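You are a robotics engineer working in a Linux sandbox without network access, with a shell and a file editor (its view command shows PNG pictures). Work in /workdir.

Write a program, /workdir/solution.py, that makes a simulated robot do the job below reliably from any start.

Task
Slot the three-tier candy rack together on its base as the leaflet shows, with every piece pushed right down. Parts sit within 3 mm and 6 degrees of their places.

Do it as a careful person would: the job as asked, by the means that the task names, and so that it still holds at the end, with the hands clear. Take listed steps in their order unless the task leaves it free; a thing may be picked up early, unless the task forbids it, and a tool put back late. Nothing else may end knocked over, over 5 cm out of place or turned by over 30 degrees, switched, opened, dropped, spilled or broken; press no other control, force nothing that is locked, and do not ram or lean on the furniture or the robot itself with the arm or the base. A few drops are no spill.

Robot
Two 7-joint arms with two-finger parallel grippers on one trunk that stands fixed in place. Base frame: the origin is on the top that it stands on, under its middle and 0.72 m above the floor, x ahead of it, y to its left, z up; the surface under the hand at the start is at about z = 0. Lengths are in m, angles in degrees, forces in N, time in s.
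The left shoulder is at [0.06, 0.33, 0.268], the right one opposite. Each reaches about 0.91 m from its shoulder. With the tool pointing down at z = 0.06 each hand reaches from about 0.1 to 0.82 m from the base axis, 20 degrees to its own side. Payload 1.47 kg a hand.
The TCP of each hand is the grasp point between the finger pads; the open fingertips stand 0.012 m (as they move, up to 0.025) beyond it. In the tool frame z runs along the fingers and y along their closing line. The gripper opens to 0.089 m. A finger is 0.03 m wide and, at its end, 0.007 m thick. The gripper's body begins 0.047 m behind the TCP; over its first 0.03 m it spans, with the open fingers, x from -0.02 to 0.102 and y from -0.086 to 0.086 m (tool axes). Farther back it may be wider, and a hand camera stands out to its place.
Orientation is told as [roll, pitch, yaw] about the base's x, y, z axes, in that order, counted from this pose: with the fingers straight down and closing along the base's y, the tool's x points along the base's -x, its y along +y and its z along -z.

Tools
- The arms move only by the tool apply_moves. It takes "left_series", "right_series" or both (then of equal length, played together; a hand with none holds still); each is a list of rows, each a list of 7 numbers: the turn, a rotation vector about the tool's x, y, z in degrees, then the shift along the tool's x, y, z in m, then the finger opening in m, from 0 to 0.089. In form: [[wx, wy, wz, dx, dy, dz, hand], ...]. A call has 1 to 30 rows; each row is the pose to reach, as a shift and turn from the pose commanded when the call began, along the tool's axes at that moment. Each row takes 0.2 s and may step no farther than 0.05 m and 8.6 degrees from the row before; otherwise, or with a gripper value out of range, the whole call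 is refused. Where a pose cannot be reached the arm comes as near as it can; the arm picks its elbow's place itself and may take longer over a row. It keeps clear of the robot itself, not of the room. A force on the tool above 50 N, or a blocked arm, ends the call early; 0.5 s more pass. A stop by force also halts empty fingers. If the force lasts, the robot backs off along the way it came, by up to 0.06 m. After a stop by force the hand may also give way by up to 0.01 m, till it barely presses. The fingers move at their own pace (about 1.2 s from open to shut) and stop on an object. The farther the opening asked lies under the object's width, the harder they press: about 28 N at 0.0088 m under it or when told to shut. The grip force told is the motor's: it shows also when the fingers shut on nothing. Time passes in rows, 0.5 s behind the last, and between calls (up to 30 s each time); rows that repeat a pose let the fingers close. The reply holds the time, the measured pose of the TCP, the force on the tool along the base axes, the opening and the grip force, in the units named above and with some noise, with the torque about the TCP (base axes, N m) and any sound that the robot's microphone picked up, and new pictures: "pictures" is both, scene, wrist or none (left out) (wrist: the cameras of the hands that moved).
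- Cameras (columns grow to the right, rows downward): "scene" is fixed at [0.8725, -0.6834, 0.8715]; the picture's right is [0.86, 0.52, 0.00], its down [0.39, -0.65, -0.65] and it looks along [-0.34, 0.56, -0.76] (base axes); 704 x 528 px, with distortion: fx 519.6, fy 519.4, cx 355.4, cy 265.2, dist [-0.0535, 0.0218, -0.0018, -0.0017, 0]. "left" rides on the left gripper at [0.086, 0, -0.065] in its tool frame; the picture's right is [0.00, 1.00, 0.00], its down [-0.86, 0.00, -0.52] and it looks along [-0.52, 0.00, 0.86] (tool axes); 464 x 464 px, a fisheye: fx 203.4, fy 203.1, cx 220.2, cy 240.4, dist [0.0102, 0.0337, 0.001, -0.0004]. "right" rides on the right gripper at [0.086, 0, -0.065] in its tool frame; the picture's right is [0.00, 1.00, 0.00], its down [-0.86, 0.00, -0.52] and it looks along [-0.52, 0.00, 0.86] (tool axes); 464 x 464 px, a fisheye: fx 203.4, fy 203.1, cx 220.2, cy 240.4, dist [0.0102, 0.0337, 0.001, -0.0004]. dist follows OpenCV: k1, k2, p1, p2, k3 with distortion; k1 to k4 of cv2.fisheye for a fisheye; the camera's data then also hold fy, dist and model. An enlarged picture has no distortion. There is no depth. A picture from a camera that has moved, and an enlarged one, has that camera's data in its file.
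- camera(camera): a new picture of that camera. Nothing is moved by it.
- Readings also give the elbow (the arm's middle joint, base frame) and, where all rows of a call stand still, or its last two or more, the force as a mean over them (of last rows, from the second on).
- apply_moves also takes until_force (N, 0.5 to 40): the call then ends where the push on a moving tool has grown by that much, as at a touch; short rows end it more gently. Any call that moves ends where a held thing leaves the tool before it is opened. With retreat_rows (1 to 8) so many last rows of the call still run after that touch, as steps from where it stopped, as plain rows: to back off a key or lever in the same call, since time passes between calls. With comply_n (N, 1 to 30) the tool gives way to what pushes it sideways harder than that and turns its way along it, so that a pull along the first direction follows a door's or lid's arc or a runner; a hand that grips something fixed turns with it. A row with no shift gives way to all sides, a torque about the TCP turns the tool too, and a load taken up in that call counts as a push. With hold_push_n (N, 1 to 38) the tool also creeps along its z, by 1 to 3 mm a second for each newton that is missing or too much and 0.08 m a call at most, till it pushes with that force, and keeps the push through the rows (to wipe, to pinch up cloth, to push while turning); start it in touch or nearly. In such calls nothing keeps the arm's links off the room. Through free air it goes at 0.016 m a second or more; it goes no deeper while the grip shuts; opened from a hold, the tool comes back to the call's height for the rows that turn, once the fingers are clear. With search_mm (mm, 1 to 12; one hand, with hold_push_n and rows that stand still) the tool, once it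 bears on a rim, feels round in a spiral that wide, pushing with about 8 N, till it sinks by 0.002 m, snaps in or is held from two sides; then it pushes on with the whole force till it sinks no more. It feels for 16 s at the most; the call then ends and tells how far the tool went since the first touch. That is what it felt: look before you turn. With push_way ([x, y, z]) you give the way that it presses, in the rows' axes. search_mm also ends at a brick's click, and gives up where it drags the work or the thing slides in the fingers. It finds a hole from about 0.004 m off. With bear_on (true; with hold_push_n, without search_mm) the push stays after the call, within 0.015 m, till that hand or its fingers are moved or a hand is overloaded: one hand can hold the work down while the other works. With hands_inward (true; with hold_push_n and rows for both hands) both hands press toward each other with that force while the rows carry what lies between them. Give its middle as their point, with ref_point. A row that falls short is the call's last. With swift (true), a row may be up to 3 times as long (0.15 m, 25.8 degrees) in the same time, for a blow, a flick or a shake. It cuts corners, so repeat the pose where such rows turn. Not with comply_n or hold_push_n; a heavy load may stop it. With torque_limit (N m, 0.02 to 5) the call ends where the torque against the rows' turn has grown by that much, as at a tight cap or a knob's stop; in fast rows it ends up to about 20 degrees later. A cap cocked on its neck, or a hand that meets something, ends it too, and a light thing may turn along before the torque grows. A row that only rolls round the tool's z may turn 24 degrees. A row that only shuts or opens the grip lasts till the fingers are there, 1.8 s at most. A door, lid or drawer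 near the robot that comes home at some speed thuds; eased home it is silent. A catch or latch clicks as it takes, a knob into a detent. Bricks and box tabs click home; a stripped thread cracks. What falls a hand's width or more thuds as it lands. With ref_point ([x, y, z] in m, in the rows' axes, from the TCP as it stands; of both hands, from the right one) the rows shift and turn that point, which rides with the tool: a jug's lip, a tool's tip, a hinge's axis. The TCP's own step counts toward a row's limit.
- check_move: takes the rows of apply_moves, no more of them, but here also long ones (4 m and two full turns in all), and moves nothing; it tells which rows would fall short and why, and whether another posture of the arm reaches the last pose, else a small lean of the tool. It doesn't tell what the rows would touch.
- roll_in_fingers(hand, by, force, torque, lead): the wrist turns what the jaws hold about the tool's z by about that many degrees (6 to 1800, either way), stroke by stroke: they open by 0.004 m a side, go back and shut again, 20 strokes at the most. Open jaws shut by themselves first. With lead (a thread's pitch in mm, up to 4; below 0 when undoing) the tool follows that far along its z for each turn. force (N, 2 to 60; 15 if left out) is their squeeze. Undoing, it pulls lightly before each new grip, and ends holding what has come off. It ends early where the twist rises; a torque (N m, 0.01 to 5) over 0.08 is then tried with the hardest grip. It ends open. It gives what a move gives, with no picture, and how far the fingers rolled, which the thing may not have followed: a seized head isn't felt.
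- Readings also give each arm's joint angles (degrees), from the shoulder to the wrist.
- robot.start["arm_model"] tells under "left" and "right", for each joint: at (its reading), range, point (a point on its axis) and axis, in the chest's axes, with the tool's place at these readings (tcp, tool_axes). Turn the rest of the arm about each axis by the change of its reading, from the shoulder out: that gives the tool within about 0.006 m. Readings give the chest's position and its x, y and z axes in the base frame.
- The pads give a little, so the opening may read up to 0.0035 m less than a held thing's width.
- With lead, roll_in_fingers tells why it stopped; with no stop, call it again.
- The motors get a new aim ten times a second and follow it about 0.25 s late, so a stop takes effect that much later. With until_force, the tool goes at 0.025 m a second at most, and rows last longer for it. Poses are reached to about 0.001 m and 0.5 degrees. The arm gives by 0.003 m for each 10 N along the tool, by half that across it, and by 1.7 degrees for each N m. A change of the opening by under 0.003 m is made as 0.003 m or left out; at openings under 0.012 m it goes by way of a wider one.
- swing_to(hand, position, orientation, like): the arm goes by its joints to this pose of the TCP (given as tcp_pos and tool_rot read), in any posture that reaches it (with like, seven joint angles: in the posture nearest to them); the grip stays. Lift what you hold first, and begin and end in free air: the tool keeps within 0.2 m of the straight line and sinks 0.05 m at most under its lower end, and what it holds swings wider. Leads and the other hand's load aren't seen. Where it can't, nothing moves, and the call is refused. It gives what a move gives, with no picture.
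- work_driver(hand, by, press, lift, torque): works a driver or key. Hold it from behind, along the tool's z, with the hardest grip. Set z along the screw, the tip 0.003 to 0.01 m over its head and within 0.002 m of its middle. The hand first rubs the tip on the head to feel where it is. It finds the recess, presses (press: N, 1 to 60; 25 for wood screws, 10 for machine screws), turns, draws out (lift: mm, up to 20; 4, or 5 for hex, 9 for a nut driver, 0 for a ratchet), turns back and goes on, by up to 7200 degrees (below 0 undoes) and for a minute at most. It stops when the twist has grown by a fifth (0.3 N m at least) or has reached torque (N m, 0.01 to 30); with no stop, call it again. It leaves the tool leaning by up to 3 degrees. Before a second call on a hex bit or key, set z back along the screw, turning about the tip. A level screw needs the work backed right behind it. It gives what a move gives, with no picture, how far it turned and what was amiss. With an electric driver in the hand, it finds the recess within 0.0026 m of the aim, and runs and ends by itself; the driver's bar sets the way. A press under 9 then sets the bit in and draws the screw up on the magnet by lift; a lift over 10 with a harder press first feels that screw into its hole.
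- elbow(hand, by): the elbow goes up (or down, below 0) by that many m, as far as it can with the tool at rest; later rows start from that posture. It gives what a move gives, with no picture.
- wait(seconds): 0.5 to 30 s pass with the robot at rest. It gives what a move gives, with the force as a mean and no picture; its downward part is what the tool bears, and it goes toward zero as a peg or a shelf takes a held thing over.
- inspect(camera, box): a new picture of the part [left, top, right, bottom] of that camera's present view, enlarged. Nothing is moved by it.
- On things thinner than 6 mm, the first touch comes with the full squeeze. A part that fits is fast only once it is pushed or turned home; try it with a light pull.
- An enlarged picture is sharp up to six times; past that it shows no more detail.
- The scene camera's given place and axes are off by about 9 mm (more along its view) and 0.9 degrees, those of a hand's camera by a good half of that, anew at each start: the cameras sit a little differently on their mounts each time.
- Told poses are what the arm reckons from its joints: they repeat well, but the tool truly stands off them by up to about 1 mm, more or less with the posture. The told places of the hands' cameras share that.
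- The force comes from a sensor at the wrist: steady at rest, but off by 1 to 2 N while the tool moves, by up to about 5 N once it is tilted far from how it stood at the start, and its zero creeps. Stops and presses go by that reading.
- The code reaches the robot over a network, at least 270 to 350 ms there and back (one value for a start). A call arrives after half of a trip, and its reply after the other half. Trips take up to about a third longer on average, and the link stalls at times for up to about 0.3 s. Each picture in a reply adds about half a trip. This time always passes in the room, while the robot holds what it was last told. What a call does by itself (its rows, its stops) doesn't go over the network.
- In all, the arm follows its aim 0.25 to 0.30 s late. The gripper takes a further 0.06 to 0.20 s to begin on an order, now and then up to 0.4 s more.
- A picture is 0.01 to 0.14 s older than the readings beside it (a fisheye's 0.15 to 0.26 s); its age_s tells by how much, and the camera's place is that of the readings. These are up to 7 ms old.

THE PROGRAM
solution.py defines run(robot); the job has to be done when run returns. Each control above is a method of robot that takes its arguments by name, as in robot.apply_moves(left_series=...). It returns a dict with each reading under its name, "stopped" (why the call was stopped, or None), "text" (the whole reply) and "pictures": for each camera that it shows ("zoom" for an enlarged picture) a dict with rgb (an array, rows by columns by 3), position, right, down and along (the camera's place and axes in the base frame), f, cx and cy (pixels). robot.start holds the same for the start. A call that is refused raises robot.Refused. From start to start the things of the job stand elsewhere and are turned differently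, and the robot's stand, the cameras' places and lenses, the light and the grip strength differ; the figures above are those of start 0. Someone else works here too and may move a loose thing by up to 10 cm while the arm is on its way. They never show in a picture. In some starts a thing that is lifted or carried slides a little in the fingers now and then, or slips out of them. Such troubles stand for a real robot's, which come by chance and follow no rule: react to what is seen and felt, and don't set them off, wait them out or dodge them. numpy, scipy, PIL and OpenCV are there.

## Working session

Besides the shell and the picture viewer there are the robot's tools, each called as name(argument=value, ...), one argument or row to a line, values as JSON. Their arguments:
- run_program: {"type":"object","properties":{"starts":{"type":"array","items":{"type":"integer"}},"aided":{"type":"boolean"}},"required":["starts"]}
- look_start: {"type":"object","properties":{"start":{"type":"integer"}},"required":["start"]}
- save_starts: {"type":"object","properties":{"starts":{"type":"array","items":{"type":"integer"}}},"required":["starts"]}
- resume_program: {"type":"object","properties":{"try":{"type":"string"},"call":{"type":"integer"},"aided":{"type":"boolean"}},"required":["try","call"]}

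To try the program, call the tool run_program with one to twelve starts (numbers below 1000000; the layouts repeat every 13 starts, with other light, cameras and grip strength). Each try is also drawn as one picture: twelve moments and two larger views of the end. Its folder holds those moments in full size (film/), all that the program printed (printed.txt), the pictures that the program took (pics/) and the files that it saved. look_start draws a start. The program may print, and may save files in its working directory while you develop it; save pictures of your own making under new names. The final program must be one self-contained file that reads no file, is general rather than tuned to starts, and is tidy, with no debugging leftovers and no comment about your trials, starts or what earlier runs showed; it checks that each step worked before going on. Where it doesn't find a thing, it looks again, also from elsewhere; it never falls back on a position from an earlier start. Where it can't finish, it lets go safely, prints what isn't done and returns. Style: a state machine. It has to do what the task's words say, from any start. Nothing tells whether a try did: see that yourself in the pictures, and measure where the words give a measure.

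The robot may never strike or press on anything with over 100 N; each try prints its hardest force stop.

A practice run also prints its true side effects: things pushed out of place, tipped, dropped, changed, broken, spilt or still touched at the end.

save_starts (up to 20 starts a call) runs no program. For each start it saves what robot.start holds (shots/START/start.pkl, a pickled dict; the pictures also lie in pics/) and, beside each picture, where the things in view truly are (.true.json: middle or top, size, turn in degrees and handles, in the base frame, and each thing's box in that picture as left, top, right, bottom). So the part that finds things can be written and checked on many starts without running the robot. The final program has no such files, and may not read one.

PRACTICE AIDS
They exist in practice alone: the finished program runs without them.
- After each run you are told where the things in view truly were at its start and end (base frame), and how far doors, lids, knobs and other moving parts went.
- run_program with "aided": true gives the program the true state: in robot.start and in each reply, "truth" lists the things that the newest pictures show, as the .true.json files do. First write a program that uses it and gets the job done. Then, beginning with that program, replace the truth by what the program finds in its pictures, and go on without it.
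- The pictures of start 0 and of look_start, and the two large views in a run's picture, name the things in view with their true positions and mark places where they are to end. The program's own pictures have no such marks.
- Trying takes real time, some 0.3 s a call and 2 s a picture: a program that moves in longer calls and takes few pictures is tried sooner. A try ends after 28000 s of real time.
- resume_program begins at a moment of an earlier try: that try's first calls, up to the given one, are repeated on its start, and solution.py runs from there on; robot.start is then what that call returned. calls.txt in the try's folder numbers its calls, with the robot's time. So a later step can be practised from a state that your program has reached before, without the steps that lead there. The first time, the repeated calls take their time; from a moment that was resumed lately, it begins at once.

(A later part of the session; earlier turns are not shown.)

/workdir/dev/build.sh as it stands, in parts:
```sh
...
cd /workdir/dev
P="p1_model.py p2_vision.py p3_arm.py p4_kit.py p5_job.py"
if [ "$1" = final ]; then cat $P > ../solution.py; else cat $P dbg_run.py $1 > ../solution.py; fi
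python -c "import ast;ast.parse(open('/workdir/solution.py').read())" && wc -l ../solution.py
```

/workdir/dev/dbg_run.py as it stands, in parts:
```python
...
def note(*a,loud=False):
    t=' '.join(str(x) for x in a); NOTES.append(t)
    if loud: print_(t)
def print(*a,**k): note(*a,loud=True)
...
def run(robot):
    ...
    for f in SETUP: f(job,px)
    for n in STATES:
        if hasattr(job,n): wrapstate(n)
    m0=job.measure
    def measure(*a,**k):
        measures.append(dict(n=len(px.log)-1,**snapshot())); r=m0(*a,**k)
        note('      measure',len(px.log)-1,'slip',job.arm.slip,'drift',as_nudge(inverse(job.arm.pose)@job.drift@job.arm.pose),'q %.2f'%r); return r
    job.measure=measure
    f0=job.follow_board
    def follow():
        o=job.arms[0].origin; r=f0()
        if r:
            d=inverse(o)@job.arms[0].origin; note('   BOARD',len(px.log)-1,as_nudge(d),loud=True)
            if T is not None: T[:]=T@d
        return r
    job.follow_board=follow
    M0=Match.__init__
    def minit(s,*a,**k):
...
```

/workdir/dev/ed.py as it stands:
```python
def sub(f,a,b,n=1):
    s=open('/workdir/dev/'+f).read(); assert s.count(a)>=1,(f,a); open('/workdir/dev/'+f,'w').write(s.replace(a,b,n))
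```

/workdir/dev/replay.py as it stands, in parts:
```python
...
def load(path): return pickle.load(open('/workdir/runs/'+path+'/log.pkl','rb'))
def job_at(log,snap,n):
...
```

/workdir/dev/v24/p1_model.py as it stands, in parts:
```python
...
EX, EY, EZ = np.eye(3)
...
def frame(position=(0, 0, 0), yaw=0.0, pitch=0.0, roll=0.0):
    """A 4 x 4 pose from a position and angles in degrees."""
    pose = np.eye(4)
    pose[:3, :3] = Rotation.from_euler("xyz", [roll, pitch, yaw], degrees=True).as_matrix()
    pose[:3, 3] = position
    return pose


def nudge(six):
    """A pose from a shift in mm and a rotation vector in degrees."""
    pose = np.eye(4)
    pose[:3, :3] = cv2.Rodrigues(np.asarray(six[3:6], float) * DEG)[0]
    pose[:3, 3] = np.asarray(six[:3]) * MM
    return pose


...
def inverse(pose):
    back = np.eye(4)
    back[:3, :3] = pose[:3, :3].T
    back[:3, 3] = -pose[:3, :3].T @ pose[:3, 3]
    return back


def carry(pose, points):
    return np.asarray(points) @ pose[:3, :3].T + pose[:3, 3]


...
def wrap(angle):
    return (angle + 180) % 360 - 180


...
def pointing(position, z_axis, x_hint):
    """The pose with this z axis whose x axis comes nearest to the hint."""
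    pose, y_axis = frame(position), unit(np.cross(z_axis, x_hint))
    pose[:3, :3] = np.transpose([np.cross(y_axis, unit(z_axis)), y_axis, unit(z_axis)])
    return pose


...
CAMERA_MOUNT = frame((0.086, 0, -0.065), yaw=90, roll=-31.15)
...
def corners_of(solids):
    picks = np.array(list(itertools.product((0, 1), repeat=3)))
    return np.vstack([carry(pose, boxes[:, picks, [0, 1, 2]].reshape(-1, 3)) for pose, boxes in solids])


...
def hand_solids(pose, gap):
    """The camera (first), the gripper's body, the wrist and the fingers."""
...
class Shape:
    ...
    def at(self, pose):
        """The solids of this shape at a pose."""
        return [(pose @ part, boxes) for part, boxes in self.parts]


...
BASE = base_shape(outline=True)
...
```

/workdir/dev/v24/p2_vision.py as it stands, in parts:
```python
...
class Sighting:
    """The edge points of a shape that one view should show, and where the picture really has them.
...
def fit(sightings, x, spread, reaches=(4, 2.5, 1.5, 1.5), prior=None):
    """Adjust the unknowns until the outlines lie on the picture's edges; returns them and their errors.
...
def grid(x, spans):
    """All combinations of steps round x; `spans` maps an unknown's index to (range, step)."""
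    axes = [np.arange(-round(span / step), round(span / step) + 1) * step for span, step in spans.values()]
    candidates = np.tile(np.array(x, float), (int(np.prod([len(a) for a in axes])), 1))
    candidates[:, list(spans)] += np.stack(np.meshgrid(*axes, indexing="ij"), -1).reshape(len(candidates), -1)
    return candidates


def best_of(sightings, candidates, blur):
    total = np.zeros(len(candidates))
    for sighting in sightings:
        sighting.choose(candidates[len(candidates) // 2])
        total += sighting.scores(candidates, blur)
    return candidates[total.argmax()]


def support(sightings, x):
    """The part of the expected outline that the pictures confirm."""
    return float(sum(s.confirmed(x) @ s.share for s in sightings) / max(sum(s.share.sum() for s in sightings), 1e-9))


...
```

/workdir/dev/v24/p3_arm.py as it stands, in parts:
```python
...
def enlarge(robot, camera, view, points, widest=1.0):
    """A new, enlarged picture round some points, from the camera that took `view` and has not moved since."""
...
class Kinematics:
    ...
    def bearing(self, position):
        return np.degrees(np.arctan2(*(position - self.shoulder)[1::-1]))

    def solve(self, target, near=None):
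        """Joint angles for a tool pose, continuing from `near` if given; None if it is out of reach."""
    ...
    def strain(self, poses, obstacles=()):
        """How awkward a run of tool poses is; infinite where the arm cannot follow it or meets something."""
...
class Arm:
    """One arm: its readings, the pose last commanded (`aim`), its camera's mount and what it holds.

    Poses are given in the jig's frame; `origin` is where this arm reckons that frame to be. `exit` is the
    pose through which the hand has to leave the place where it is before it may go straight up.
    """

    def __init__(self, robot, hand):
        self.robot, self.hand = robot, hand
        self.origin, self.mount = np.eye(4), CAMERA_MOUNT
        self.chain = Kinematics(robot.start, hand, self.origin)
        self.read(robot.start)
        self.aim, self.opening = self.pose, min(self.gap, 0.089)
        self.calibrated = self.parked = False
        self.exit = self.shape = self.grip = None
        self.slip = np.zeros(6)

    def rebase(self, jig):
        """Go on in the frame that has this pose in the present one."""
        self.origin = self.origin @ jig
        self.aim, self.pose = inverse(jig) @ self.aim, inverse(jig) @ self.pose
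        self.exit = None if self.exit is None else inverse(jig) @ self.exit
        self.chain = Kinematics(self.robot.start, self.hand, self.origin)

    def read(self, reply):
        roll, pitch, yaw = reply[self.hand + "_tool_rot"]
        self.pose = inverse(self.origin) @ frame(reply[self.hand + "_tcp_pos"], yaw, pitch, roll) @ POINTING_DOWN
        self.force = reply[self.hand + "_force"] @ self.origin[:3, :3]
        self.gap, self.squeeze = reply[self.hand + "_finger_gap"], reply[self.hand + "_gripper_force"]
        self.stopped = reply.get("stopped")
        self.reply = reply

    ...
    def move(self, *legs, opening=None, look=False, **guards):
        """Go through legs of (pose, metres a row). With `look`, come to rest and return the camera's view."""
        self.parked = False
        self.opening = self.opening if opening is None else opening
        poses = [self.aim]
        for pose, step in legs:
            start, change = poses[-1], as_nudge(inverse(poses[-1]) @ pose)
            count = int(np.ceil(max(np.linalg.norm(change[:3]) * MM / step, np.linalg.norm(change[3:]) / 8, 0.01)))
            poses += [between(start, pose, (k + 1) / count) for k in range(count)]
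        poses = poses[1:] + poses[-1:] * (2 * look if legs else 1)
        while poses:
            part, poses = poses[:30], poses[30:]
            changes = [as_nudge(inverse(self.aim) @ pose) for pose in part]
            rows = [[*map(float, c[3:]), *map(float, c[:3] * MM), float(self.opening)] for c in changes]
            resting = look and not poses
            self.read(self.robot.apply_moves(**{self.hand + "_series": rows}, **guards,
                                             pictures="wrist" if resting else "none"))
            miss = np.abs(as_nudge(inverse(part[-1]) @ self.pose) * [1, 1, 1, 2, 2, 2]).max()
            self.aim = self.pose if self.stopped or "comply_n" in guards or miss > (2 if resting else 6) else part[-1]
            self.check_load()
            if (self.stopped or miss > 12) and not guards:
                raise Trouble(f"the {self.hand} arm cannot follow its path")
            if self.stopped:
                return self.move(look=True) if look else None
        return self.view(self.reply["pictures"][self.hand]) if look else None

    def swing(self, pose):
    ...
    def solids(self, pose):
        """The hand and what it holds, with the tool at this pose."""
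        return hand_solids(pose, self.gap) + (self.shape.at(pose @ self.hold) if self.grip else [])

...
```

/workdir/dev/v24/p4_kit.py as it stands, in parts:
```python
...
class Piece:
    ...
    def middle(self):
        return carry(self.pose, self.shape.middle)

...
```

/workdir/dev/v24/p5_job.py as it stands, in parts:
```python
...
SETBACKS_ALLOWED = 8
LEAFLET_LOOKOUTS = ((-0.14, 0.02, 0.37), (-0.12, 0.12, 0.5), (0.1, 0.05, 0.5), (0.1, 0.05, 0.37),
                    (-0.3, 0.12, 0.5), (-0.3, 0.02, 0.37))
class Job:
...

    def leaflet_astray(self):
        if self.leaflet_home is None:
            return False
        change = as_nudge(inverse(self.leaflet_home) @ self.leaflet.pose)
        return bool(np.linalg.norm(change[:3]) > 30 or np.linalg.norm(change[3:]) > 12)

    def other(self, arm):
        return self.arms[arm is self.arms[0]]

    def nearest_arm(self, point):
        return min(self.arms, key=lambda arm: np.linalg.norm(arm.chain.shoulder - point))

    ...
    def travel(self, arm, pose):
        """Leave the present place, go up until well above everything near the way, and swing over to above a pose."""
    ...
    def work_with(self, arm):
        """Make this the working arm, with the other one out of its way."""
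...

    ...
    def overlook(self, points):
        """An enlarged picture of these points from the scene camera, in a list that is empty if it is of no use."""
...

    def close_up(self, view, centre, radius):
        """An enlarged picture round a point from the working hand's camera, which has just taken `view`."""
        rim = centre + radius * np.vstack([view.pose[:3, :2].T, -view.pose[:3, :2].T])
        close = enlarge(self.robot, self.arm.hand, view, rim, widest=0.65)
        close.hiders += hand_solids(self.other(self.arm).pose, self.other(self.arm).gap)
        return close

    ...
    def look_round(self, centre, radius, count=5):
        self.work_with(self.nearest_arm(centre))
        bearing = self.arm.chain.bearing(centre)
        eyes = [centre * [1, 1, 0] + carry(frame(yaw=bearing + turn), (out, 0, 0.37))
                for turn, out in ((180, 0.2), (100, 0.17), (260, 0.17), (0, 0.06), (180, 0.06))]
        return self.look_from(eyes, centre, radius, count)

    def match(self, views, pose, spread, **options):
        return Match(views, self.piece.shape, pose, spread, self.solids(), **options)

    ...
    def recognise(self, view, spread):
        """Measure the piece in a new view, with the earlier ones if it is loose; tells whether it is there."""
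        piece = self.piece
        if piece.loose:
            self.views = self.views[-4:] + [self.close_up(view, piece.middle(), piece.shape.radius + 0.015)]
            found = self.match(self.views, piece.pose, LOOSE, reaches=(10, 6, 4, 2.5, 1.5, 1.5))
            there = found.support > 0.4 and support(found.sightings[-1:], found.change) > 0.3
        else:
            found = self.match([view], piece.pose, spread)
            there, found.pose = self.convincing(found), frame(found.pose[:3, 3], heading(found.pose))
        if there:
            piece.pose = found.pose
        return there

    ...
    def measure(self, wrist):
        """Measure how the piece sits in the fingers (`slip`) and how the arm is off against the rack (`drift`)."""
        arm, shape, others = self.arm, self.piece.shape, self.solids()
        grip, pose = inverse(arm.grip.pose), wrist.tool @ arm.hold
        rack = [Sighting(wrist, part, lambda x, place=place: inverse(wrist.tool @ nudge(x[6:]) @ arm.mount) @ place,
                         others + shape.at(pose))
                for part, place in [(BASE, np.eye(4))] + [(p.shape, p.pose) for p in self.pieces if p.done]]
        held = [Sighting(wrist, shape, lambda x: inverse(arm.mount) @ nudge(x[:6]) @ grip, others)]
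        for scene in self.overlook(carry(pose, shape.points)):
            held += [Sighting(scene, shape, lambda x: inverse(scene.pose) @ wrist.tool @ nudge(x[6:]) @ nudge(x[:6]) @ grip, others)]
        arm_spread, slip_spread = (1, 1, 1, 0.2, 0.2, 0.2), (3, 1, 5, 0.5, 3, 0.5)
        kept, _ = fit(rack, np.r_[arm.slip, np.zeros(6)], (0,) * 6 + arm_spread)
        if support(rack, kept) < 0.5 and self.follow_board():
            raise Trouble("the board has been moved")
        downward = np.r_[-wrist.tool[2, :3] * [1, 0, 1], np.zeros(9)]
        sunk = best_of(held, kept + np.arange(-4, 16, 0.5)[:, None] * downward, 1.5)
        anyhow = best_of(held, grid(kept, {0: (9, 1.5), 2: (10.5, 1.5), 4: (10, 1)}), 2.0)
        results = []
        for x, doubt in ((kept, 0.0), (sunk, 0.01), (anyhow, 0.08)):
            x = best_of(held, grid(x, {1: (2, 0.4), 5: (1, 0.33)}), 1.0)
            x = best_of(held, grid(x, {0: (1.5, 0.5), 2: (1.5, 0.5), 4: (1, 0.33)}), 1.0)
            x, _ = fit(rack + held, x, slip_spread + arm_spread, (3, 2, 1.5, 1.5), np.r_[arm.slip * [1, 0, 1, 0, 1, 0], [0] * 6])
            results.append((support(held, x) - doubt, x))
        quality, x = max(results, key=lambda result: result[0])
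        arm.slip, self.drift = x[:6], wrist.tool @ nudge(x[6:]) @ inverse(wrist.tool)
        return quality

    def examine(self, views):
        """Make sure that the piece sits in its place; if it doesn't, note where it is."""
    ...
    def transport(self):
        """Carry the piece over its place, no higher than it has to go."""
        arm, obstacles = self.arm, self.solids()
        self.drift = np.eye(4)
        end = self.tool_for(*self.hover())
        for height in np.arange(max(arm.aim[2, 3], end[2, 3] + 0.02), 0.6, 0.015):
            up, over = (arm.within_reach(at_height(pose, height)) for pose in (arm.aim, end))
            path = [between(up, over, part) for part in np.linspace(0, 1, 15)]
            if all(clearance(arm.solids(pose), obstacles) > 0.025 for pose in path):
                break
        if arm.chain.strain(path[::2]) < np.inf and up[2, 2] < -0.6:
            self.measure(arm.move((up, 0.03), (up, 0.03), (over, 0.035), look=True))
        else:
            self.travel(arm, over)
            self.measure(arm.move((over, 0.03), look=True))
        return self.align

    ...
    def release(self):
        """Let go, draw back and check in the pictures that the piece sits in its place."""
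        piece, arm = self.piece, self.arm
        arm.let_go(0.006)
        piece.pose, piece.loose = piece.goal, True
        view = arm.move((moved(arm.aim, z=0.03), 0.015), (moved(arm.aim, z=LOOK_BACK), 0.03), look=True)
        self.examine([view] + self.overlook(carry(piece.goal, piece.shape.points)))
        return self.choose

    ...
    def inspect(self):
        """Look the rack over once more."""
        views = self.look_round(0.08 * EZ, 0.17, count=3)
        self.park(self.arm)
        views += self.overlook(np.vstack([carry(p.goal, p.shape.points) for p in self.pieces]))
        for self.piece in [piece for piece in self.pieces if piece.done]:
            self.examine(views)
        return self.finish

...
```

```bash
cd /workdir/dev && cat > t49.py <<'E'
exec(open('replay.py').read())
def lookout(self, eye, target):
    outward = frame(yaw=self.chain.bearing(eye))[:3, 0]
    for inward, (turn,roll) in itertools.product((0, 0.04, -0.04), ((0,0), (30,0), (-30,0),(75,30),(-75,-30),(75,-30),(-75,30))):
        place = eye - inward * outward
        pose = pointing(place, target - place, outward) @ frame(yaw=turn) @ frame(pitch=8,roll=roll) @ frame(-CAMERA_MOUNT[:3, 3])
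        if self.chain.strain([pose]) < 5:
            return pose,(turn,roll)
    return None,None
for run in ('021_start36','025_start106'):
    log,states,ms=load(run); st=[s for s in states if s['name']=='align'][0]; job=job_at(log,st['before'],st['n0']-1)
    for arm in job.arms:
        own,oth=[np.degrees(np.arctan2(*a.chain.shoulder[1::-1])) for a in (arm,job.other(arm))]; away=np.sign(wrap(own-oth))
        print(run,arm.hand,'own',round(own),'other',round(oth))
        for R in (0.32,0.36):
            out=[]
            for k in range(-1,3):
                az=own+away*15*k; eye=carry(frame(yaw=az),(R,0,0.38)); p,o=lookout(arm,eye,0.1*EZ)
                if p is None: out.append('%d: -'%az); continue
                e=(p@CAMERA_MOUNT)[:3,3]; c=corners_of(hand_solids(p,0.012)); j=arm.chain.solve(p)
                out.append('%d:%s r%.2f near%.2f low%.2f j4=%d j7=%d'%(az,o,np.hypot(*e[:2]),np.hypot(c[:,0],c[:,1]).min(),c[:,2].min(),j[3],j[6]))
            print('   ',R,' | '.join(out))
E
python t49.py
```

```text
021_start36 right own -150 other 141
    0.32 -164:(75, -30) r0.32 near0.29 low0.24 j4=145 j7=126 | -149:(75, -30) r0.28 near0.24 low0.27 j4=143 j7=116 | -134:(-75, 30) r0.32 near0.29 low0.24 j4=145 j7=-126 | -119:(75, -30) r0.32 near0.21 low0.34 j4=121 j7=74
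    0.36 -164:(75, -30) r0.36 near0.33 low0.24 j4=149 j7=129 | -149: - | -134:(-75, 30) r0.36 near0.33 low0.24 j4=149 j7=-129 | -119:(75, -30) r0.36 near0.25 low0.35 j4=121 j7=70
021_start36 left own 141 other -150
    0.32 155:(75, -30) r0.32 near0.23 low0.31 j4=133 j7=-91 | 140:(75, -30) r0.32 near0.27 low0.27 j4=143 j7=-116 | 125:(75, -30) r0.32 near0.29 low0.24 j4=140 j7=-122 | 110:(30, 0) r0.32 near0.27 low0.25 j4=157 j7=-65
    0.36 155:(75, -30) r0.36 near0.27 low0.32 j4=137 j7=-89 | 140:(75, -30) r0.32 near0.27 low0.27 j4=143 j7=-116 | 125:(75, -30) r0.36 near0.33 low0.24 j4=145 j7=-125 | 110:(30, 0) r0.36 near0.31 low0.26 j4=158 j7=-65
025_start106 right own -96 other -173
    0.32 -111:(75, -30) r0.32 near0.29 low0.24 j4=146 j7=126 | -96:(75, -30) r0.28 near0.24 low0.27 j4=144 j7=117 | -81:(-75, 30) r0.32 near0.29 low0.24 j4=146 j7=-126 | -66:(75, -30) r0.32 near0.21 low0.34 j4=121 j7=74
    0.36 -111:(75, -30) r0.36 near0.33 low0.24 j4=149 j7=130 | -96: - | -81:(-75, 30) r0.36 near0.33 low0.24 j4=149 j7=-130 | -66:(75, -30) r0.36 near0.25 low0.35 j4=121 j7=70
025_start106 left own -173 other -96
    0.32 -157:(-75, 30) r0.32 near0.29 low0.24 j4=147 j7=127 | -172: - | -187:(75, -30) r0.32 near0.29 low0.24 j4=147 j7=-127 | -202:(75, -30) r0.32 near0.29 low0.25 j4=133 j7=-122
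    0.36 -157:(-75, 30) r0.36 near0.33 low0.24 j4=150 j7=131 | -172: - | -187:(75, -30) r0.36 near0.33 low0.24 j4=150 j7=-131 | -202:(75, -30) r0.36 near0.32 low0.25 j4=134 j7=-124
```

```bash
cd /workdir/dev && cat ed.py && cat > /tmp/e1.py <<'E'
exec(open('/workdir/dev/ed.py').read())
f='p3_arm.py'
sub(f,'''    pose through which the hand has to leave the place where it is before it may go straight up.
''','''    pose through which the hand has to leave the place where it is before it may go straight up. `sight` is
    its camera's last view, as long as it has not moved since.
''')
sub(f,"self.exit = self.shape = self.grip = None","self.exit = self.sight = self.shape = self.grip = None")
sub(f,'''        self.exit = None if self.exit is None else inverse(jig) @ self.exit
''','''        self.exit, self.sight = None if self.exit is None else inverse(jig) @ self.exit, None
''')
sub(f,'''        self.parked = False
        self.opening = self.opening if opening is None else opening''','''        self.parked, self.sight = False, None
        self.opening = self.opening if opening is None else opening''')
sub(f,'''        return self.view(self.reply["pictures"][self.hand]) if look else None
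''','''        self.sight = self.view(self.reply["pictures"][self.hand]) if look else None
        return self.sight
''')
sub(f,'''        self.parked = False
        try:''','''        self.parked, self.sight = False, None
        try:''')
sub(f,'''    def lookout(self, eye, target):
        """The tool's pose that puts the camera at `eye` with `target` in plain sight beside the fingers, if any."""
        outward = frame(yaw=self.chain.bearing(eye))[:3, 0]
        for inward, turn in itertools.product((0, 0.04, -0.04, 0.08, -0.08, 0.12, -0.12), (0, 30, -30)):
            place = eye - inward * outward
            pose = pointing(place, target - place, outward) @ frame(yaw=turn) @ frame(pitch=8) @ frame(-CAMERA_MOUNT[:3, 3])
            if self.chain.strain([pose]) < 5:
                return pose
        return None
''','''    def lookout(self, eye, target, stances):
        """The tool's pose that puts the camera near `eye` with `target` in plain sight beside the fingers, if any."""
        outward = frame(yaw=self.chain.bearing(eye))[:3, 0]
        for inward, (turn, lean) in stances:
            place = eye - inward * outward
            pose = pointing(place, target - place, outward) @ frame(yaw=turn, pitch=8, roll=lean) @ frame(-CAMERA_MOUNT[:3, 3])
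            if self.chain.strain([pose]) < 5:
                return pose
        return None
''')
f='p5_job.py'
sub(f,'''LEAFLET_LOOKOUTS =''','''SQUARE_ON = [*itertools.product((0, 0.04, -0.04, 0.08, -0.08, 0.12, -0.12), ((0, 0), (30, 0), (-30, 0)))]
ALSO_ASKANCE = [*itertools.product((0, -0.04), ((0, 0), (30, 0), (-30, 0), (75, -30), (-75, 30)))]
LEAFLET_LOOKOUTS =''')
sub(f,'''    def leaflet_astray(self):''','''    def rack(self):
        """The base and the pieces that are set into it, as (shape, pose)."""
        return [(BASE, np.eye(4))] + [(p.shape, p.pose) for p in self.pieces if p.done and p is not self.piece]

    def leaflet_astray(self):''')
s=open(f).read(); a=s.index('    def close_up('); b=s.index('    def match(')
s=s[:a]+'''    def close_up(self, arm, centre, radius):
        """An enlarged picture round a point from the camera of a hand that has just had a look."""
        across = arm.sight.pose[:3, :2].T
        close = enlarge(self.robot, arm.hand, arm.sight, centre + radius * np.vstack([across, -across]), widest=0.65)
        close.hiders += hand_solids(self.other(arm).pose, self.other(arm).gap)
        return close

    def look_from(self, arm, eye, target, stances):
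        """Have a hand look at a point from a place; tells whether it could."""
        pose = arm.lookout(np.array(eye), target, stances)
        if pose is not None:
            with contextlib.suppress(Trouble):
                self.travel(arm, pose)
                return arm.move(opening=0.012, look=True) is not None
        return False

    def look_at(self, centre, radius, eyes, count):
        """So many enlarged pictures round a point, from the first of these places that the nearer hand can reach."""
        self.work_with(self.nearest_arm(centre))
        views = (self.close_up(self.arm, centre, radius) for eye in eyes if self.look_from(self.arm, eye, centre, SQUARE_ON))
        return list(itertools.islice(views, count))

    def look_round(self, centre, radius, count=5):
        bearing = self.nearest_arm(centre).chain.bearing(centre)
        eyes = [centre * [1, 1, 0] + carry(frame(yaw=bearing + turn), (out, 0, 0.37))
                for turn, out in ((180, 0.2), (100, 0.17), (260, 0.17), (0, 0.06), (180, 0.06))]
        return self.look_at(centre, radius, eyes, count)

    def watch(self):
        """Have the idle hand look at the piece's place from its own side of the rack, as nearly face on as it can."""
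        idle, goal = self.other(self.arm), self.piece.goal
        own, busy = (arm.chain.bearing(np.zeros(3)) + 180 for arm in (idle, self.arm))
        eyes = [carry(frame(yaw=own + np.sign(wrap(own - busy)) * turn), (0.36, 0, 0.38)) for turn in range(-15, 76, 15)]
        for eye in sorted(eyes, key=lambda eye: -abs(eye @ goal[:3, 1])):
            if idle.sight is None:
                self.look_from(idle, eye, goal[:3, 3] + 0.05 * EZ, ALSO_ASKANCE)

    def side_views(self, pose):
        """Enlarged pictures of the piece at this pose, with the rack below it, from the scene camera and the idle hand."""
        idle, centre = self.other(self.arm), carry(pose, self.piece.shape.middle) - 0.03 * EZ
        views = self.overlook(centre + 0.16 * np.vstack([np.eye(3), -np.eye(3)]))
        return views + ([self.close_up(idle, centre, 0.15)] if idle.sight else [])

    def placed(self, views, in_the_way=()):
        """Those views that show the rack clearly, with their cameras' poses corrected by it."""
        clear = []
        for view in views:
            seen = [Sighting(view, shape, lambda x, pose=pose: inverse(view.pose @ nudge(x)) @ pose, [*self.solids(), *in_the_way])
                    for shape, pose in self.rack()]
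            start = best_of(seen, grid(np.zeros(6), {3: (0.6, 0.06), 4: (0.6, 0.06)}), 1.5)
            x, _ = fit(seen, start, (1.5, 1.5, 1.5, 0.3, 0.3, 0.2), (3, 2, 1.5, 1.5), np.zeros(6))
            self.last_placed = (view.data["f"], x, support(seen, x))
            if support(seen, x) > 0.5:
                view.pose = view.pose @ nudge(x)
                clear.append(view)
        return clear

'''+s[b:]
open(f,'w').write(s)
sub(f,"[self.close_up(view, piece.middle(), piece.shape.radius + 0.015)]","[self.close_up(self.arm, piece.middle(), piece.shape.radius + 0.015)]")
sub(f,'''                for part, place in [(BASE, np.eye(4))] + [(p.shape, p.pose) for p in self.pieces if p.done]]
        held = [Sighting(wrist, shape, lambda x: inverse(arm.mount) @ nudge(x[:6]) @ grip, others)]
        for scene in self.overlook(carry(pose, shape.points)):
            held += [Sighting(scene, shape, lambda x: inverse(scene.pose) @ wrist.tool @ nudge(x[6:]) @ nudge(x[:6]) @ grip, others)]
''','''                for part, place in self.rack()]
        held = [Sighting(wrist, shape, lambda x: inverse(arm.mount) @ nudge(x[:6]) @ grip, others)]
        held += [Sighting(view, shape, lambda x, view=view: inverse(view.pose) @ wrist.tool @ nudge(x[6:]) @ nudge(x[:6]) @ grip, others)
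                 for view in self.placed(self.side_views(pose), shape.at(pose))]
''')
sub(f,'''        self.work_with(self.nearest_arm(centre))
        self.views = self.look_from(LEAFLET_LOOKOUTS, centre, 0.35, count=4)
''','''        self.views = self.look_at(centre, 0.35, LEAFLET_LOOKOUTS, count=4)
''')
sub(f,'''            self.measure(arm.move((up, 0.03), (up, 0.03), (over, 0.035), look=True))
        else:
            self.travel(arm, over)
            self.measure(arm.move((over, 0.03), look=True))
        return self.align''','''            arm.move((up, 0.03), (up, 0.03), (over, 0.035))
        else:
            self.travel(arm, over)
        self.watch()
        self.measure(arm.move((over, 0.03), look=True))
        return self.align''')
sub(f,'''        self.examine([view] + self.overlook(carry(piece.goal, piece.shape.points)))
''','''        self.examine(self.placed([view] + self.side_views(piece.goal), piece.solids()) or [view])
''')
sub(f,'''        views += self.overlook(np.vstack([carry(p.goal, p.shape.points) for p in self.pieces]))
        for self.piece in [piece for piece in self.pieces if piece.done]:
''','''        views = self.placed(views + self.overlook(np.vstack([carry(p.goal, p.shape.points) for p in self.pieces])))
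        for self.piece in [piece for piece in self.pieces if piece.done and views]:
''')
f='dbg_run.py'
sub(f,'''    f0=job.follow_board
''','''    p0=job.placed
    def placed(views,*a):
        out=[]
        for v in views:
            out+=p0([v],*a); f_,x_,s_=job.last_placed; note('      placed f%d'%f_,x_.round(2).tolist(),'sup %.2f'%s_)
        return out
    job.placed=placed
    f0=job.follow_board
''')
E
python /tmp/e1.py && ./build.sh
```

```text
def sub(f,a,b,n=1):
    s=open('/workdir/dev/'+f).read(); assert s.count(a)>=1,(f,a); open('/workdir/dev/'+f,'w').write(s.replace(a,b,n))
2091 ../solution.py
```

run_program(
  starts=[106,109,110,111,112,114],
  aided=true,
)

```text
start 106: the program ran to its end; ended at 1117 s after 440 calls; force stops 0; side effects: none; picture: runs/026_start106/film.png
truly, at the start (base frame, m): stepped rack side middle [0.214, -0.15, 0.083], turned 45.0 degrees; stepped rack side middle [0.177, -0.113, 0.083], turned 45.0 degrees; slotted rack shelf middle [0.779, 0.134, 0.029], turned 45.0 degrees; slotted rack shelf middle [0.658, 0.254, 0.029], turned 45.0 degrees; slotted rack shelf middle [0.718, 0.194, 0.029], turned 45.0 degrees; rack lip middle [0.361, -0.297, 0.052], turned 45.0 degrees; rack lip middle [0.324, -0.26, 0.052], turned 45.0 degrees; rack lip middle [0.287, -0.223, 0.052], turned 45.0 degrees; rack header middle [0.25, -0.187, 0.07], turned 45.0 degrees; lane divider middle [0.536, 0.246, 0.033], turned 135.0 degrees; lane divider middle [0.569, 0.279, 0.033], turned 135.0 degrees; lane divider middle [0.601, 0.311, 0.033], turned 135.0 degrees; lane divider middle [0.634, 0.344, 0.033], turned 135.0 degrees; lane divider middle [0.666, 0.376, 0.033], turned 135.0 degrees; candy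 rack base middle [0.481, 0.007, 0.022], turned 45.0 degrees; candy rack leaflet middle [0.495, 0.484, 0.133], turned 46.0 degrees
truly, at the end (base frame, m): stepped rack side middle [0.41, -0.064, 0.084], turned 135.0 degrees; stepped rack side middle [0.552, 0.078, 0.084], turned 135.0 degrees; slotted rack shelf middle [0.481, 0.007, 0.109], turned 45.0 degrees; slotted rack shelf middle [0.525, -0.037, 0.084], turned 45.0 degrees; slotted rack shelf middle [0.437, 0.051, 0.134], turned 45.0 degrees; rack lip middle [0.547, -0.059, 0.067], turned 45.0 degrees; rack lip middle [0.503, -0.015, 0.092], turned 45.0 degrees; rack lip middle [0.459, 0.029, 0.117], turned 45.0 degrees; rack header middle [0.416, 0.073, 0.16], turned 45.0 degrees; lane divider middle [0.502, -0.06, 0.097], turned 135.0 degrees; lane divider middle [0.548, -0.013, 0.097], turned 135.0 degrees; lane divider middle [0.458, -0.016, 0.122], turned 135.0 degrees; lane divider middle [0.505, 0.03, 0.122], turned 135.0 degrees; lane divider middle [0.437, 0.051, 0.147], turned 135.0 degrees; candy rack leaflet middle [0.495, 0.484, 0.133], turned 46.0 degrees
   TEXT 94 transport shelf 1 stopped in row 10 (left hand): the held thing left the tool; the commanded pose is now the measured one
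shelf 1: it slipped out of the fingers
   MOVED 96 search shelf 1 slotted rack shelf to [-13.2 168.4  57. ] 96 35 by 148
96 search shelf 1 271.7 l [-13.  171.3  58.8] [-0. 34. 95.] loose true-est [-0.4 -0.3  1.9] tilt 35 cpu 30.1
The rack is assembled.
TRUE worst 0.9 mm, tilt 0, clock 1116

start 109: the program ran to its end; ended at 945 s after 374 calls; force stops 0; side effects: none; picture: runs/026_start109/film.png
truly, at the start (base frame, m): stepped rack side middle [0.214, -0.15, 0.083], turned 45.0 degrees; stepped rack side middle [0.177, -0.113, 0.083], turned 45.0 degrees; slotted rack shelf middle [0.779, 0.134, 0.029], turned 45.0 degrees; slotted rack shelf middle [0.658, 0.254, 0.029], turned 45.0 degrees; slotted rack shelf middle [0.718, 0.194, 0.029], turned 45.0 degrees; rack lip middle [0.361, -0.297, 0.052], turned 45.0 degrees; rack lip middle [0.324, -0.26, 0.052], turned 45.0 degrees; rack lip middle [0.287, -0.223, 0.052], turned 45.0 degrees; rack header middle [0.25, -0.187, 0.07], turned 45.0 degrees; lane divider middle [0.536, 0.246, 0.033], turned 135.0 degrees; lane divider middle [0.569, 0.279, 0.033], turned 135.0 degrees; lane divider middle [0.601, 0.311, 0.033], turned 135.0 degrees; lane divider middle [0.634, 0.344, 0.033], turned 135.0 degrees; lane divider middle [0.666, 0.376, 0.033], turned 135.0 degrees; candy rack leaflet middle [0.523, 0.469, 0.133], turned 47.0 degrees; candy rack base middle [0.481, 0.007, 0.022], turned 45.0 degrees
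truly, at the end (base frame, m): stepped rack side middle [0.41, -0.064, 0.084], turned 135.0 degrees; stepped rack side middle [0.551, 0.078, 0.084], turned 135.0 degrees; slotted rack shelf middle [0.481, 0.007, 0.109], turned 45.0 degrees; slotted rack shelf middle [0.524, -0.037, 0.084], turned 45.0 degrees; slotted rack shelf middle [0.437, 0.051, 0.134], turned 45.0 degrees; rack lip middle [0.546, -0.059, 0.067], turned 45.0 degrees; rack lip middle [0.502, -0.015, 0.092], turned 45.0 degrees; rack lip middle [0.459, 0.029, 0.117], turned 45.0 degrees; rack header middle [0.415, 0.073, 0.16], turned 45.0 degrees; lane divider middle [0.501, -0.06, 0.097], turned 135.0 degrees; lane divider middle [0.548, -0.013, 0.097], turned 135.0 degrees; lane divider middle [0.458, -0.016, 0.122], turned 135.0 degrees; lane divider middle [0.504, 0.03, 0.122], turned 135.0 degrees; lane divider middle [0.437, 0.051, 0.147], turned 135.0 degrees; candy rack leaflet middle [0.523, 0.469, 0.133], turned 47.0 degrees
The scene camera does not show the base clearly; going on with the hands' cameras alone.
The rack is assembled.
TRUE worst 1.1 mm, tilt 0, clock 944

start 110: the program ran to its end; ended at 1092 s after 450 calls; force stops 0; side effects: none; picture: runs/026_start110/film.png
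truly, at the start (base frame, m): stepped rack side middle [0.214, -0.15, 0.083], turned 45.0 degrees; stepped rack side middle [0.177, -0.113, 0.083], turned 45.0 degrees; slotted rack shelf middle [0.779, 0.134, 0.029], turned 45.0 degrees; slotted rack shelf middle [0.658, 0.254, 0.029], turned 45.0 degrees; slotted rack shelf middle [0.718, 0.194, 0.029], turned 45.0 degrees; rack lip middle [0.361, -0.297, 0.052], turned 45.0 degrees; rack lip middle [0.324, -0.26, 0.052], turned 45.0 degrees; rack lip middle [0.287, -0.223, 0.052], turned 45.0 degrees; rack header middle [0.25, -0.187, 0.07], turned 45.0 degrees; lane divider middle [0.536, 0.246, 0.033], turned 135.0 degrees; lane divider middle [0.569, 0.279, 0.033], turned 135.0 degrees; lane divider middle [0.601, 0.311, 0.033], turned 135.0 degrees; lane divider middle [0.634, 0.344, 0.033], turned 135.0 degrees; lane divider middle [0.666, 0.376, 0.033], turned 135.0 degrees; candy rack base middle [0.481, 0.007, 0.022], turned 45.0 degrees; candy rack leaflet middle [0.493, 0.499, 0.133], turned 34.0 degrees
truly, at the end (base frame, m): stepped rack side middle [0.41, -0.064, 0.084], turned 135.0 degrees; stepped rack side middle [0.552, 0.078, 0.084], turned 135.0 degrees; slotted rack shelf middle [0.481, 0.007, 0.109], turned 45.0 degrees; slotted rack shelf middle [0.525, -0.037, 0.084], turned 45.0 degrees; slotted rack shelf middle [0.437, 0.05, 0.134], turned 45.0 degrees; rack lip middle [0.547, -0.059, 0.067], turned 45.0 degrees; rack lip middle [0.503, -0.015, 0.092], turned 45.0 degrees; rack lip middle [0.459, 0.029, 0.117], turned 45.0 degrees; rack header middle [0.415, 0.072, 0.16], turned 45.0 degrees; lane divider middle [0.502, -0.06, 0.097], turned -45.0 degrees; lane divider middle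 [0.549, -0.013, 0.097], turned 135.0 degrees; lane divider middle [0.458, -0.016, 0.122], turned 135.0 degrees; lane divider middle [0.505, 0.031, 0.122], turned 135.0 degrees; lane divider middle [0.437, 0.05, 0.147], turned 135.0 degrees; candy rack leaflet middle [0.493, 0.499, 0.133], turned 34.0 degrees
divider 1: it slipped out of the fingers
   MOVED 276 search divider 1 lane divider to [-93.8 161.4   2. ] 180 0 by 59
276 search divider 1 685.5 l [-93.3 160.7  -5.4] [0. 1. 0.] loose true-est [-0.5  0.6 -1.6] tilt 0 cpu 23.2
   MOVED 296 find divider 1 slotted rack shelf to [-1.1 -3.4 80. ] 90 0 by 4
   MOVED 296 find divider 1 slotted rack shelf to [-62.6  -4.1 105. ] 90 0 by 4
   MOVED 296 find divider 1 rack header to [-93.1  -3.4 132. ] 90 1 by 4
The rack is assembled.
TRUE worst 0.9 mm, tilt 0, clock 1091

start 111: the program ran to its end; ended at 1026 s after 411 calls; force stops 0; side effects: none; picture: runs/026_start111/film.png
truly, at the start (base frame, m): stepped rack side middle [0.214, -0.15, 0.083], turned 45.0 degrees; stepped rack side middle [0.177, -0.113, 0.083], turned 45.0 degrees; slotted rack shelf middle [0.779, 0.134, 0.029], turned 45.0 degrees; slotted rack shelf middle [0.658, 0.254, 0.029], turned 45.0 degrees; slotted rack shelf middle [0.718, 0.194, 0.029], turned 45.0 degrees; rack lip middle [0.361, -0.297, 0.052], turned 45.0 degrees; rack lip middle [0.324, -0.26, 0.052], turned 45.0 degrees; rack lip middle [0.287, -0.223, 0.052], turned 45.0 degrees; rack header middle [0.25, -0.187, 0.07], turned 45.0 degrees; lane divider middle [0.536, 0.246, 0.033], turned 135.0 degrees; lane divider middle [0.569, 0.279, 0.033], turned 135.0 degrees; lane divider middle [0.601, 0.311, 0.033], turned 135.0 degrees; lane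 divider middle [0.634, 0.344, 0.033], turned 135.0 degrees; lane divider middle [0.666, 0.376, 0.033], turned 135.0 degrees; candy rack base middle [0.481, 0.007, 0.022], turned 45.0 degrees; rack jig board middle [0.481, 0.007, 0.023], turned 45.0 degrees
truly, at the end (base frame, m): stepped rack side middle [0.41, -0.064, 0.084], turned 135.0 degrees; stepped rack side middle [0.552, 0.078, 0.084], turned 135.0 degrees; slotted rack shelf middle [0.481, 0.007, 0.109], turned 45.0 degrees; slotted rack shelf middle [0.525, -0.037, 0.084], turned 45.0 degrees; slotted rack shelf middle [0.437, 0.051, 0.134], turned 45.0 degrees; rack lip middle [0.547, -0.058, 0.067], turned 45.0 degrees; rack lip middle [0.503, -0.015, 0.092], turned 45.0 degrees; rack lip middle [0.459, 0.029, 0.117], turned 45.0 degrees; rack header middle [0.416, 0.073, 0.16], turned 45.0 degrees; lane divider middle [0.502, -0.06, 0.097], turned 135.0 degrees; lane divider middle [0.549, -0.013, 0.097], turned 135.0 degrees; lane divider middle [0.458, -0.016, 0.122], turned 135.0 degrees; lane divider middle [0.505, 0.031, 0.122], turned 135.0 degrees; lane divider middle [0.438, 0.051, 0.147], turned 135.0 degrees; candy rack leaflet middle [0.473, 0.504, 0.133], turned 43.0 degrees
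The rack is assembled.
TRUE worst 0.9 mm, tilt 0, clock 1024

start 112: the program ran to its end; ended at 1278 s after 509 calls; force stops 0; side effects: none; picture: runs/026_start112/film.png
truly, at the start (base frame, m): stepped rack side middle [0.214, -0.15, 0.083], turned 45.0 degrees; stepped rack side middle [0.177, -0.113, 0.083], turned 45.0 degrees; slotted rack shelf middle [0.779, 0.134, 0.029], turned 45.0 degrees; slotted rack shelf middle [0.657, 0.252, 0.029], turned 45.0 degrees; slotted rack shelf middle [0.718, 0.194, 0.029], turned 45.0 degrees; rack lip middle [0.361, -0.297, 0.052], turned 45.0 degrees; rack lip middle [0.324, -0.26, 0.052], turned 45.0 degrees; rack lip middle [0.287, -0.223, 0.052], turned 45.0 degrees; rack header middle [0.25, -0.187, 0.07], turned 45.0 degrees; lane divider middle [0.536, 0.246, 0.033], turned 135.0 degrees; lane divider middle [0.569, 0.279, 0.033], turned 135.0 degrees; lane divider middle [0.6, 0.31, 0.033], turned 136.0 degrees; candy rack base middle [0.481, 0.007, 0.022], turned 45.0 degrees; rack jig board middle [0.481, 0.007, 0.023], turned 45.0 degrees; candy rack leaflet middle [0.576, 0.483, 0.093], turned 152.0 degrees
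truly, at the end (base frame, m): stepped rack side middle [0.411, -0.064, 0.084], turned 135.0 degrees; stepped rack side middle [0.552, 0.078, 0.084], turned 135.0 degrees; slotted rack shelf middle [0.482, 0.007, 0.109], turned 45.0 degrees; slotted rack shelf middle [0.525, -0.037, 0.084], turned 45.0 degrees; slotted rack shelf middle [0.437, 0.051, 0.134], turned 45.0 degrees; rack lip middle [0.547, -0.058, 0.067], turned 45.0 degrees; rack lip middle [0.503, -0.015, 0.092], turned 45.0 degrees; rack lip middle [0.459, 0.029, 0.117], turned 45.0 degrees; rack header middle [0.416, 0.073, 0.16], turned 45.0 degrees; lane divider middle [0.502, -0.06, 0.097], turned 134.0 degrees; lane divider middle [0.549, -0.013, 0.097], turned 135.0 degrees; lane divider middle [0.458, -0.016, 0.122], turned 135.0 degrees; lane divider middle [0.505, 0.031, 0.122], turned 135.0 degrees; lane divider middle [0.437, 0.051, 0.147], turned 135.0 degrees; candy rack leaflet middle [0.572, 0.482, 0.088], turned 152.0 degrees
   MOVED 34 find leaflet lane divider to [-131.2  347.3    4. ] 180 4 by 49
   MOVED 34 find leaflet lane divider to [-130.5  391.9    4. ] 180 0 by 45
   MOVED 44 scout leaflet candy rack leaflet to [-436.7  389.8   47. ] 199 99 by 168
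   TEXT 192 lift lip 1 stopped in row 7 (right hand): the held thing left the tool; the commanded pose is now the measured one
lip 1: it slipped out of the fingers
194 search lip 1 514.7 r [ 130.4 -300.1  -14.2] [-0. -0. 90.] loose true-est [-0.7  0.5 -0.3] tilt 0 cpu 24.7
   TEXT 243 lift lip 2 stopped in row 7 (right hand): the held thing left the tool; the commanded pose is now the measured one
lip 2: it slipped out of the fingers
245 search lip 2 640.7 r [  77.9 -301.4  -14.1] [ 0. -0. 90.] loose true-est [-0.6  0.4 -0.4] tilt 0 cpu 20.7
   MOVED 485 scout leaflet candy rack leaflet to [-272.   400.4   59. ] 197 94 by 6
The rack is assembled.
TRUE worst 0.9 mm, tilt 0, clock 1277

start 114: the program ran to its end; ended at 967 s after 408 calls; force stops 0; side effects: none; picture: runs/026_start114/film.png
truly, at the start (base frame, m): stepped rack side middle [0.457, -0.355, 0.083], turned 90.0 degrees; stepped rack side middle [0.405, -0.355, 0.083], turned 90.0 degrees; slotted rack shelf middle [0.656, 0.245, 0.029], turned 90.0 degrees; slotted rack shelf middle [0.486, 0.245, 0.029], turned 90.0 degrees; slotted rack shelf middle [0.571, 0.245, 0.029], turned 90.0 degrees; rack lip middle [0.665, -0.355, 0.052], turned 90.0 degrees; rack lip middle [0.613, -0.355, 0.052], turned 90.0 degrees; rack lip middle [0.561, -0.355, 0.052], turned 90.0 degrees; rack header middle [0.509, -0.355, 0.07], turned 90.0 degrees; lane divider middle [0.405, 0.153, 0.033], turned 180.0 degrees; lane divider middle [0.405, 0.199, 0.033], turned 180.0 degrees; lane divider middle [0.405, 0.245, 0.033], turned 180.0 degrees; lane divider middle [0.405, 0.291, 0.033], turned 180.0 degrees; lane divider middle [0.405, 0.337, 0.033], turned 180.0 degrees; candy rack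 leaflet middle [0.244, 0.24, 0.133], turned 91.0 degrees; candy rack base middle [0.535, -0.055, 0.022], turned 90.0 degrees
truly, at the end (base frame, m): stepped rack side middle [0.535, -0.155, 0.084], turned 180.0 degrees; stepped rack side middle [0.535, 0.045, 0.084], turned 180.0 degrees; slotted rack shelf middle [0.535, -0.055, 0.109], turned 90.0 degrees; slotted rack shelf middle [0.597, -0.055, 0.084], turned 90.0 degrees; slotted rack shelf middle [0.473, -0.056, 0.134], turned 90.0 degrees; rack lip middle [0.628, -0.056, 0.067], turned 90.0 degrees; rack lip middle [0.566, -0.055, 0.092], turned 90.0 degrees; rack lip middle [0.504, -0.055, 0.117], turned 90.0 degrees; rack header middle [0.442, -0.056, 0.16], turned 90.0 degrees; lane divider middle [0.597, -0.089, 0.097], turned 180.0 degrees; lane divider middle [0.598, -0.023, 0.097], turned 180.0 degrees; lane divider middle [0.536, -0.089, 0.122], turned 180.0 degrees; lane divider middle [0.536, -0.023, 0.122], turned -180.0 degrees; lane divider middle [0.473, -0.056, 0.147], turned -180.0 degrees; painted trim middle [0.37, 0.76, 0.189], turned -90.0 degrees; routing template middle [0.22, 0.76, 0.189], turned -90.0 degrees
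The rack is assembled.
TRUE worst 1.3 mm, tilt 0, clock 966
```

```bash
cd /workdir/dev; cat > t50.py <<'E'
import re,sys,glob,numpy as np,collections
np.set_printoptions(precision=1,suppress=True,linewidth=170)
E=collections.defaultdict(list); P=collections.defaultdict(list)
for f in sorted(g for a in sys.argv[1:] for g in glob.glob('/workdir/runs/%s*/notes.txt'%a)):
    for l in open(f):
        m=re.match(r'(\d+) align (\D+?)(?: \d)? [\d.]+ at \[(.*?)\].*true-est \[(.*?)\]',l)
        if m:
            e=np.array(m[4].split(),float); k=m[2].split()[-1]; E[k].append(e)
            if np.abs(e).max()>1.8: print(f[14:27],l[:130].strip())
        m=re.match(r'\s+placed f(\d+) (\[.*\]) sup (\S+)',l)
        if m: P['wrist' if int(m[1])<250 else 'idle' if int(m[1])<1300 else 'scene'].append(eval(m[2])+[float(m[3])])
for k,v in E.items(): v=np.array(v); print(k,len(v),'mean',v.mean(0),'sd',v.std(0),'max',np.abs(v).max(0))
np.set_printoptions(precision=2)
for k,v in P.items(): v=np.array(v); print(k,len(v),'sd',v[:,:6].std(0),'max',np.abs(v[:,:6]).max(0),'sup pct',np.percentile(v[:,6],[0,2,10,50,90]))
E
python t50.py 026; sed -n '/^276 search/,/release divider 1/p' ../runs/026_start110/notes.txt | grep -v -E 'placed|match' | cut -c1-170
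```

```text
side 12 mean [-0.4  0.1 -0.2] sd [0.4 0.3 0.4] max [1.  0.5 0.9]
shelf 18 mean [0.1 0.1 0.2] sd [0.6 0.3 0.5] max [1.4 0.5 1.6]
lip 18 mean [-0.3  0.2 -0.2] sd [0.4 0.4 0.3] max [1.  0.8 0.7]
header 6 mean [-0.5 -0.2 -0.4] sd [0.5 0.5 0.4] max [1. 1. 1.]
divider 30 mean [-0.3  0.5 -0.3] sd [0.4 0.6 0.4] max [0.9 1.2 1. ]
scene 221 sd [1.   1.06 0.79 0.05 0.05 0.04] max [3.75 3.8  2.71 0.21 0.19 0.16] sup pct [0.68 0.71 0.75 0.83 0.94]
idle 264 sd [0.95 0.64 0.71 0.11 0.19 0.08] max [3.47 2.13 2.5  0.38 0.69 0.27] sup pct [0.71 0.75 0.78 0.85 0.91]
wrist 99 sd [0.76 0.56 0.5  0.12 0.14 0.07] max [2.52 1.55 1.28 0.38 0.37 0.21] sup pct [0.74 0.74 0.77 0.83 0.89]
276 search divider 1 685.5 l [-93.3 160.7  -5.4] [0. 1. 0.] loose true-est [-0.5  0.6 -1.6] tilt 0 cpu 23.2
293 choose divider 1 685.5  cpu 0.0
   MOVED 296 find divider 1 slotted rack shelf to [-1.1 -3.4 80. ] 90 0 by 4
   MOVED 296 find divider 1 slotted rack shelf to [-62.6  -4.1 105. ] 90 0 by 4
   MOVED 296 find divider 1 rack header to [-93.1  -3.4 132. ] 90 1 by 4
293 find divider 1 716.3 r [-93.4 160.7  -5.7] [-0.  0.  1.] loose true-est [-0.4  0.6 -1.3] tilt 0 grip 3 w6 direct cpu 9.0
298 approach divider 1 723.7 r [-92.1 160.4  -0.8] [ 0. -1.  0.] loose true-est [-1.6  1.  -6.2] tilt 0 grip 3 w6 direct cpu 0.3
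300 grasp divider 1 729.7 at [ 154.1 -194.1  -59.8   -0.9   -0.  -179.5] F [0.6 0.8 0.1] true-est [-1.6  0.5 -6.2] tilt 0 cpu 0.0
302 lift divider 1 733.8 at [ 154.3 -173.5   85.1    0.1    0.7 -179.4] F [ 0.2  0.9 -0.1] true-est [-1.5 -0.1 -6.1] tilt 1 cpu 0.0
      measure 309 slip [-3.8 -0.4  4.5 -0.2 -0.7  0.1] drift [-0.3  0.7 -0.8  0.   0.1 -0. ] q 0.82
304 transport divider 1 745.8 at [ -4.4   0.1 155.3   0.1   0.5  -0.3] F [-0.2  0.2 -0.1] true-est [-1.   0.3 -0.3] tilt 0 cpu 5.4
      measure 313 slip [-3.9 -0.3  4.7 -0.2 -0.6  0.1] drift [-0.6  0.9 -0.7  0.1  0.1  0. ] q 0.85
310 align divider 1 755.8 at [-3.3 -0.3 51.6 -0.  -0.2  0.2] F [ 0.1  0.4 -0.2] true-est [-0.7  0.6 -0.6] tilt 0 cpu 5.8
      measure 319 slip [-4.7  0.3  6.2  0.1 -1.3 -0.1] drift [-0.8  0.6 -0.3  0.   0.2  0. ] q 0.66
314 insert divider 1 771.2 at [-0.  -0.9  1.2 -0.1  0.   0.5] F [-0.1 -0.  -0.2] true-est [-1.6 -0.  -1.2] tilt 0 cpu 5.4
320 release divider 1 781.0  true-est [-1.6  0.9  0. ] tilt 0 cpu 3.1
```

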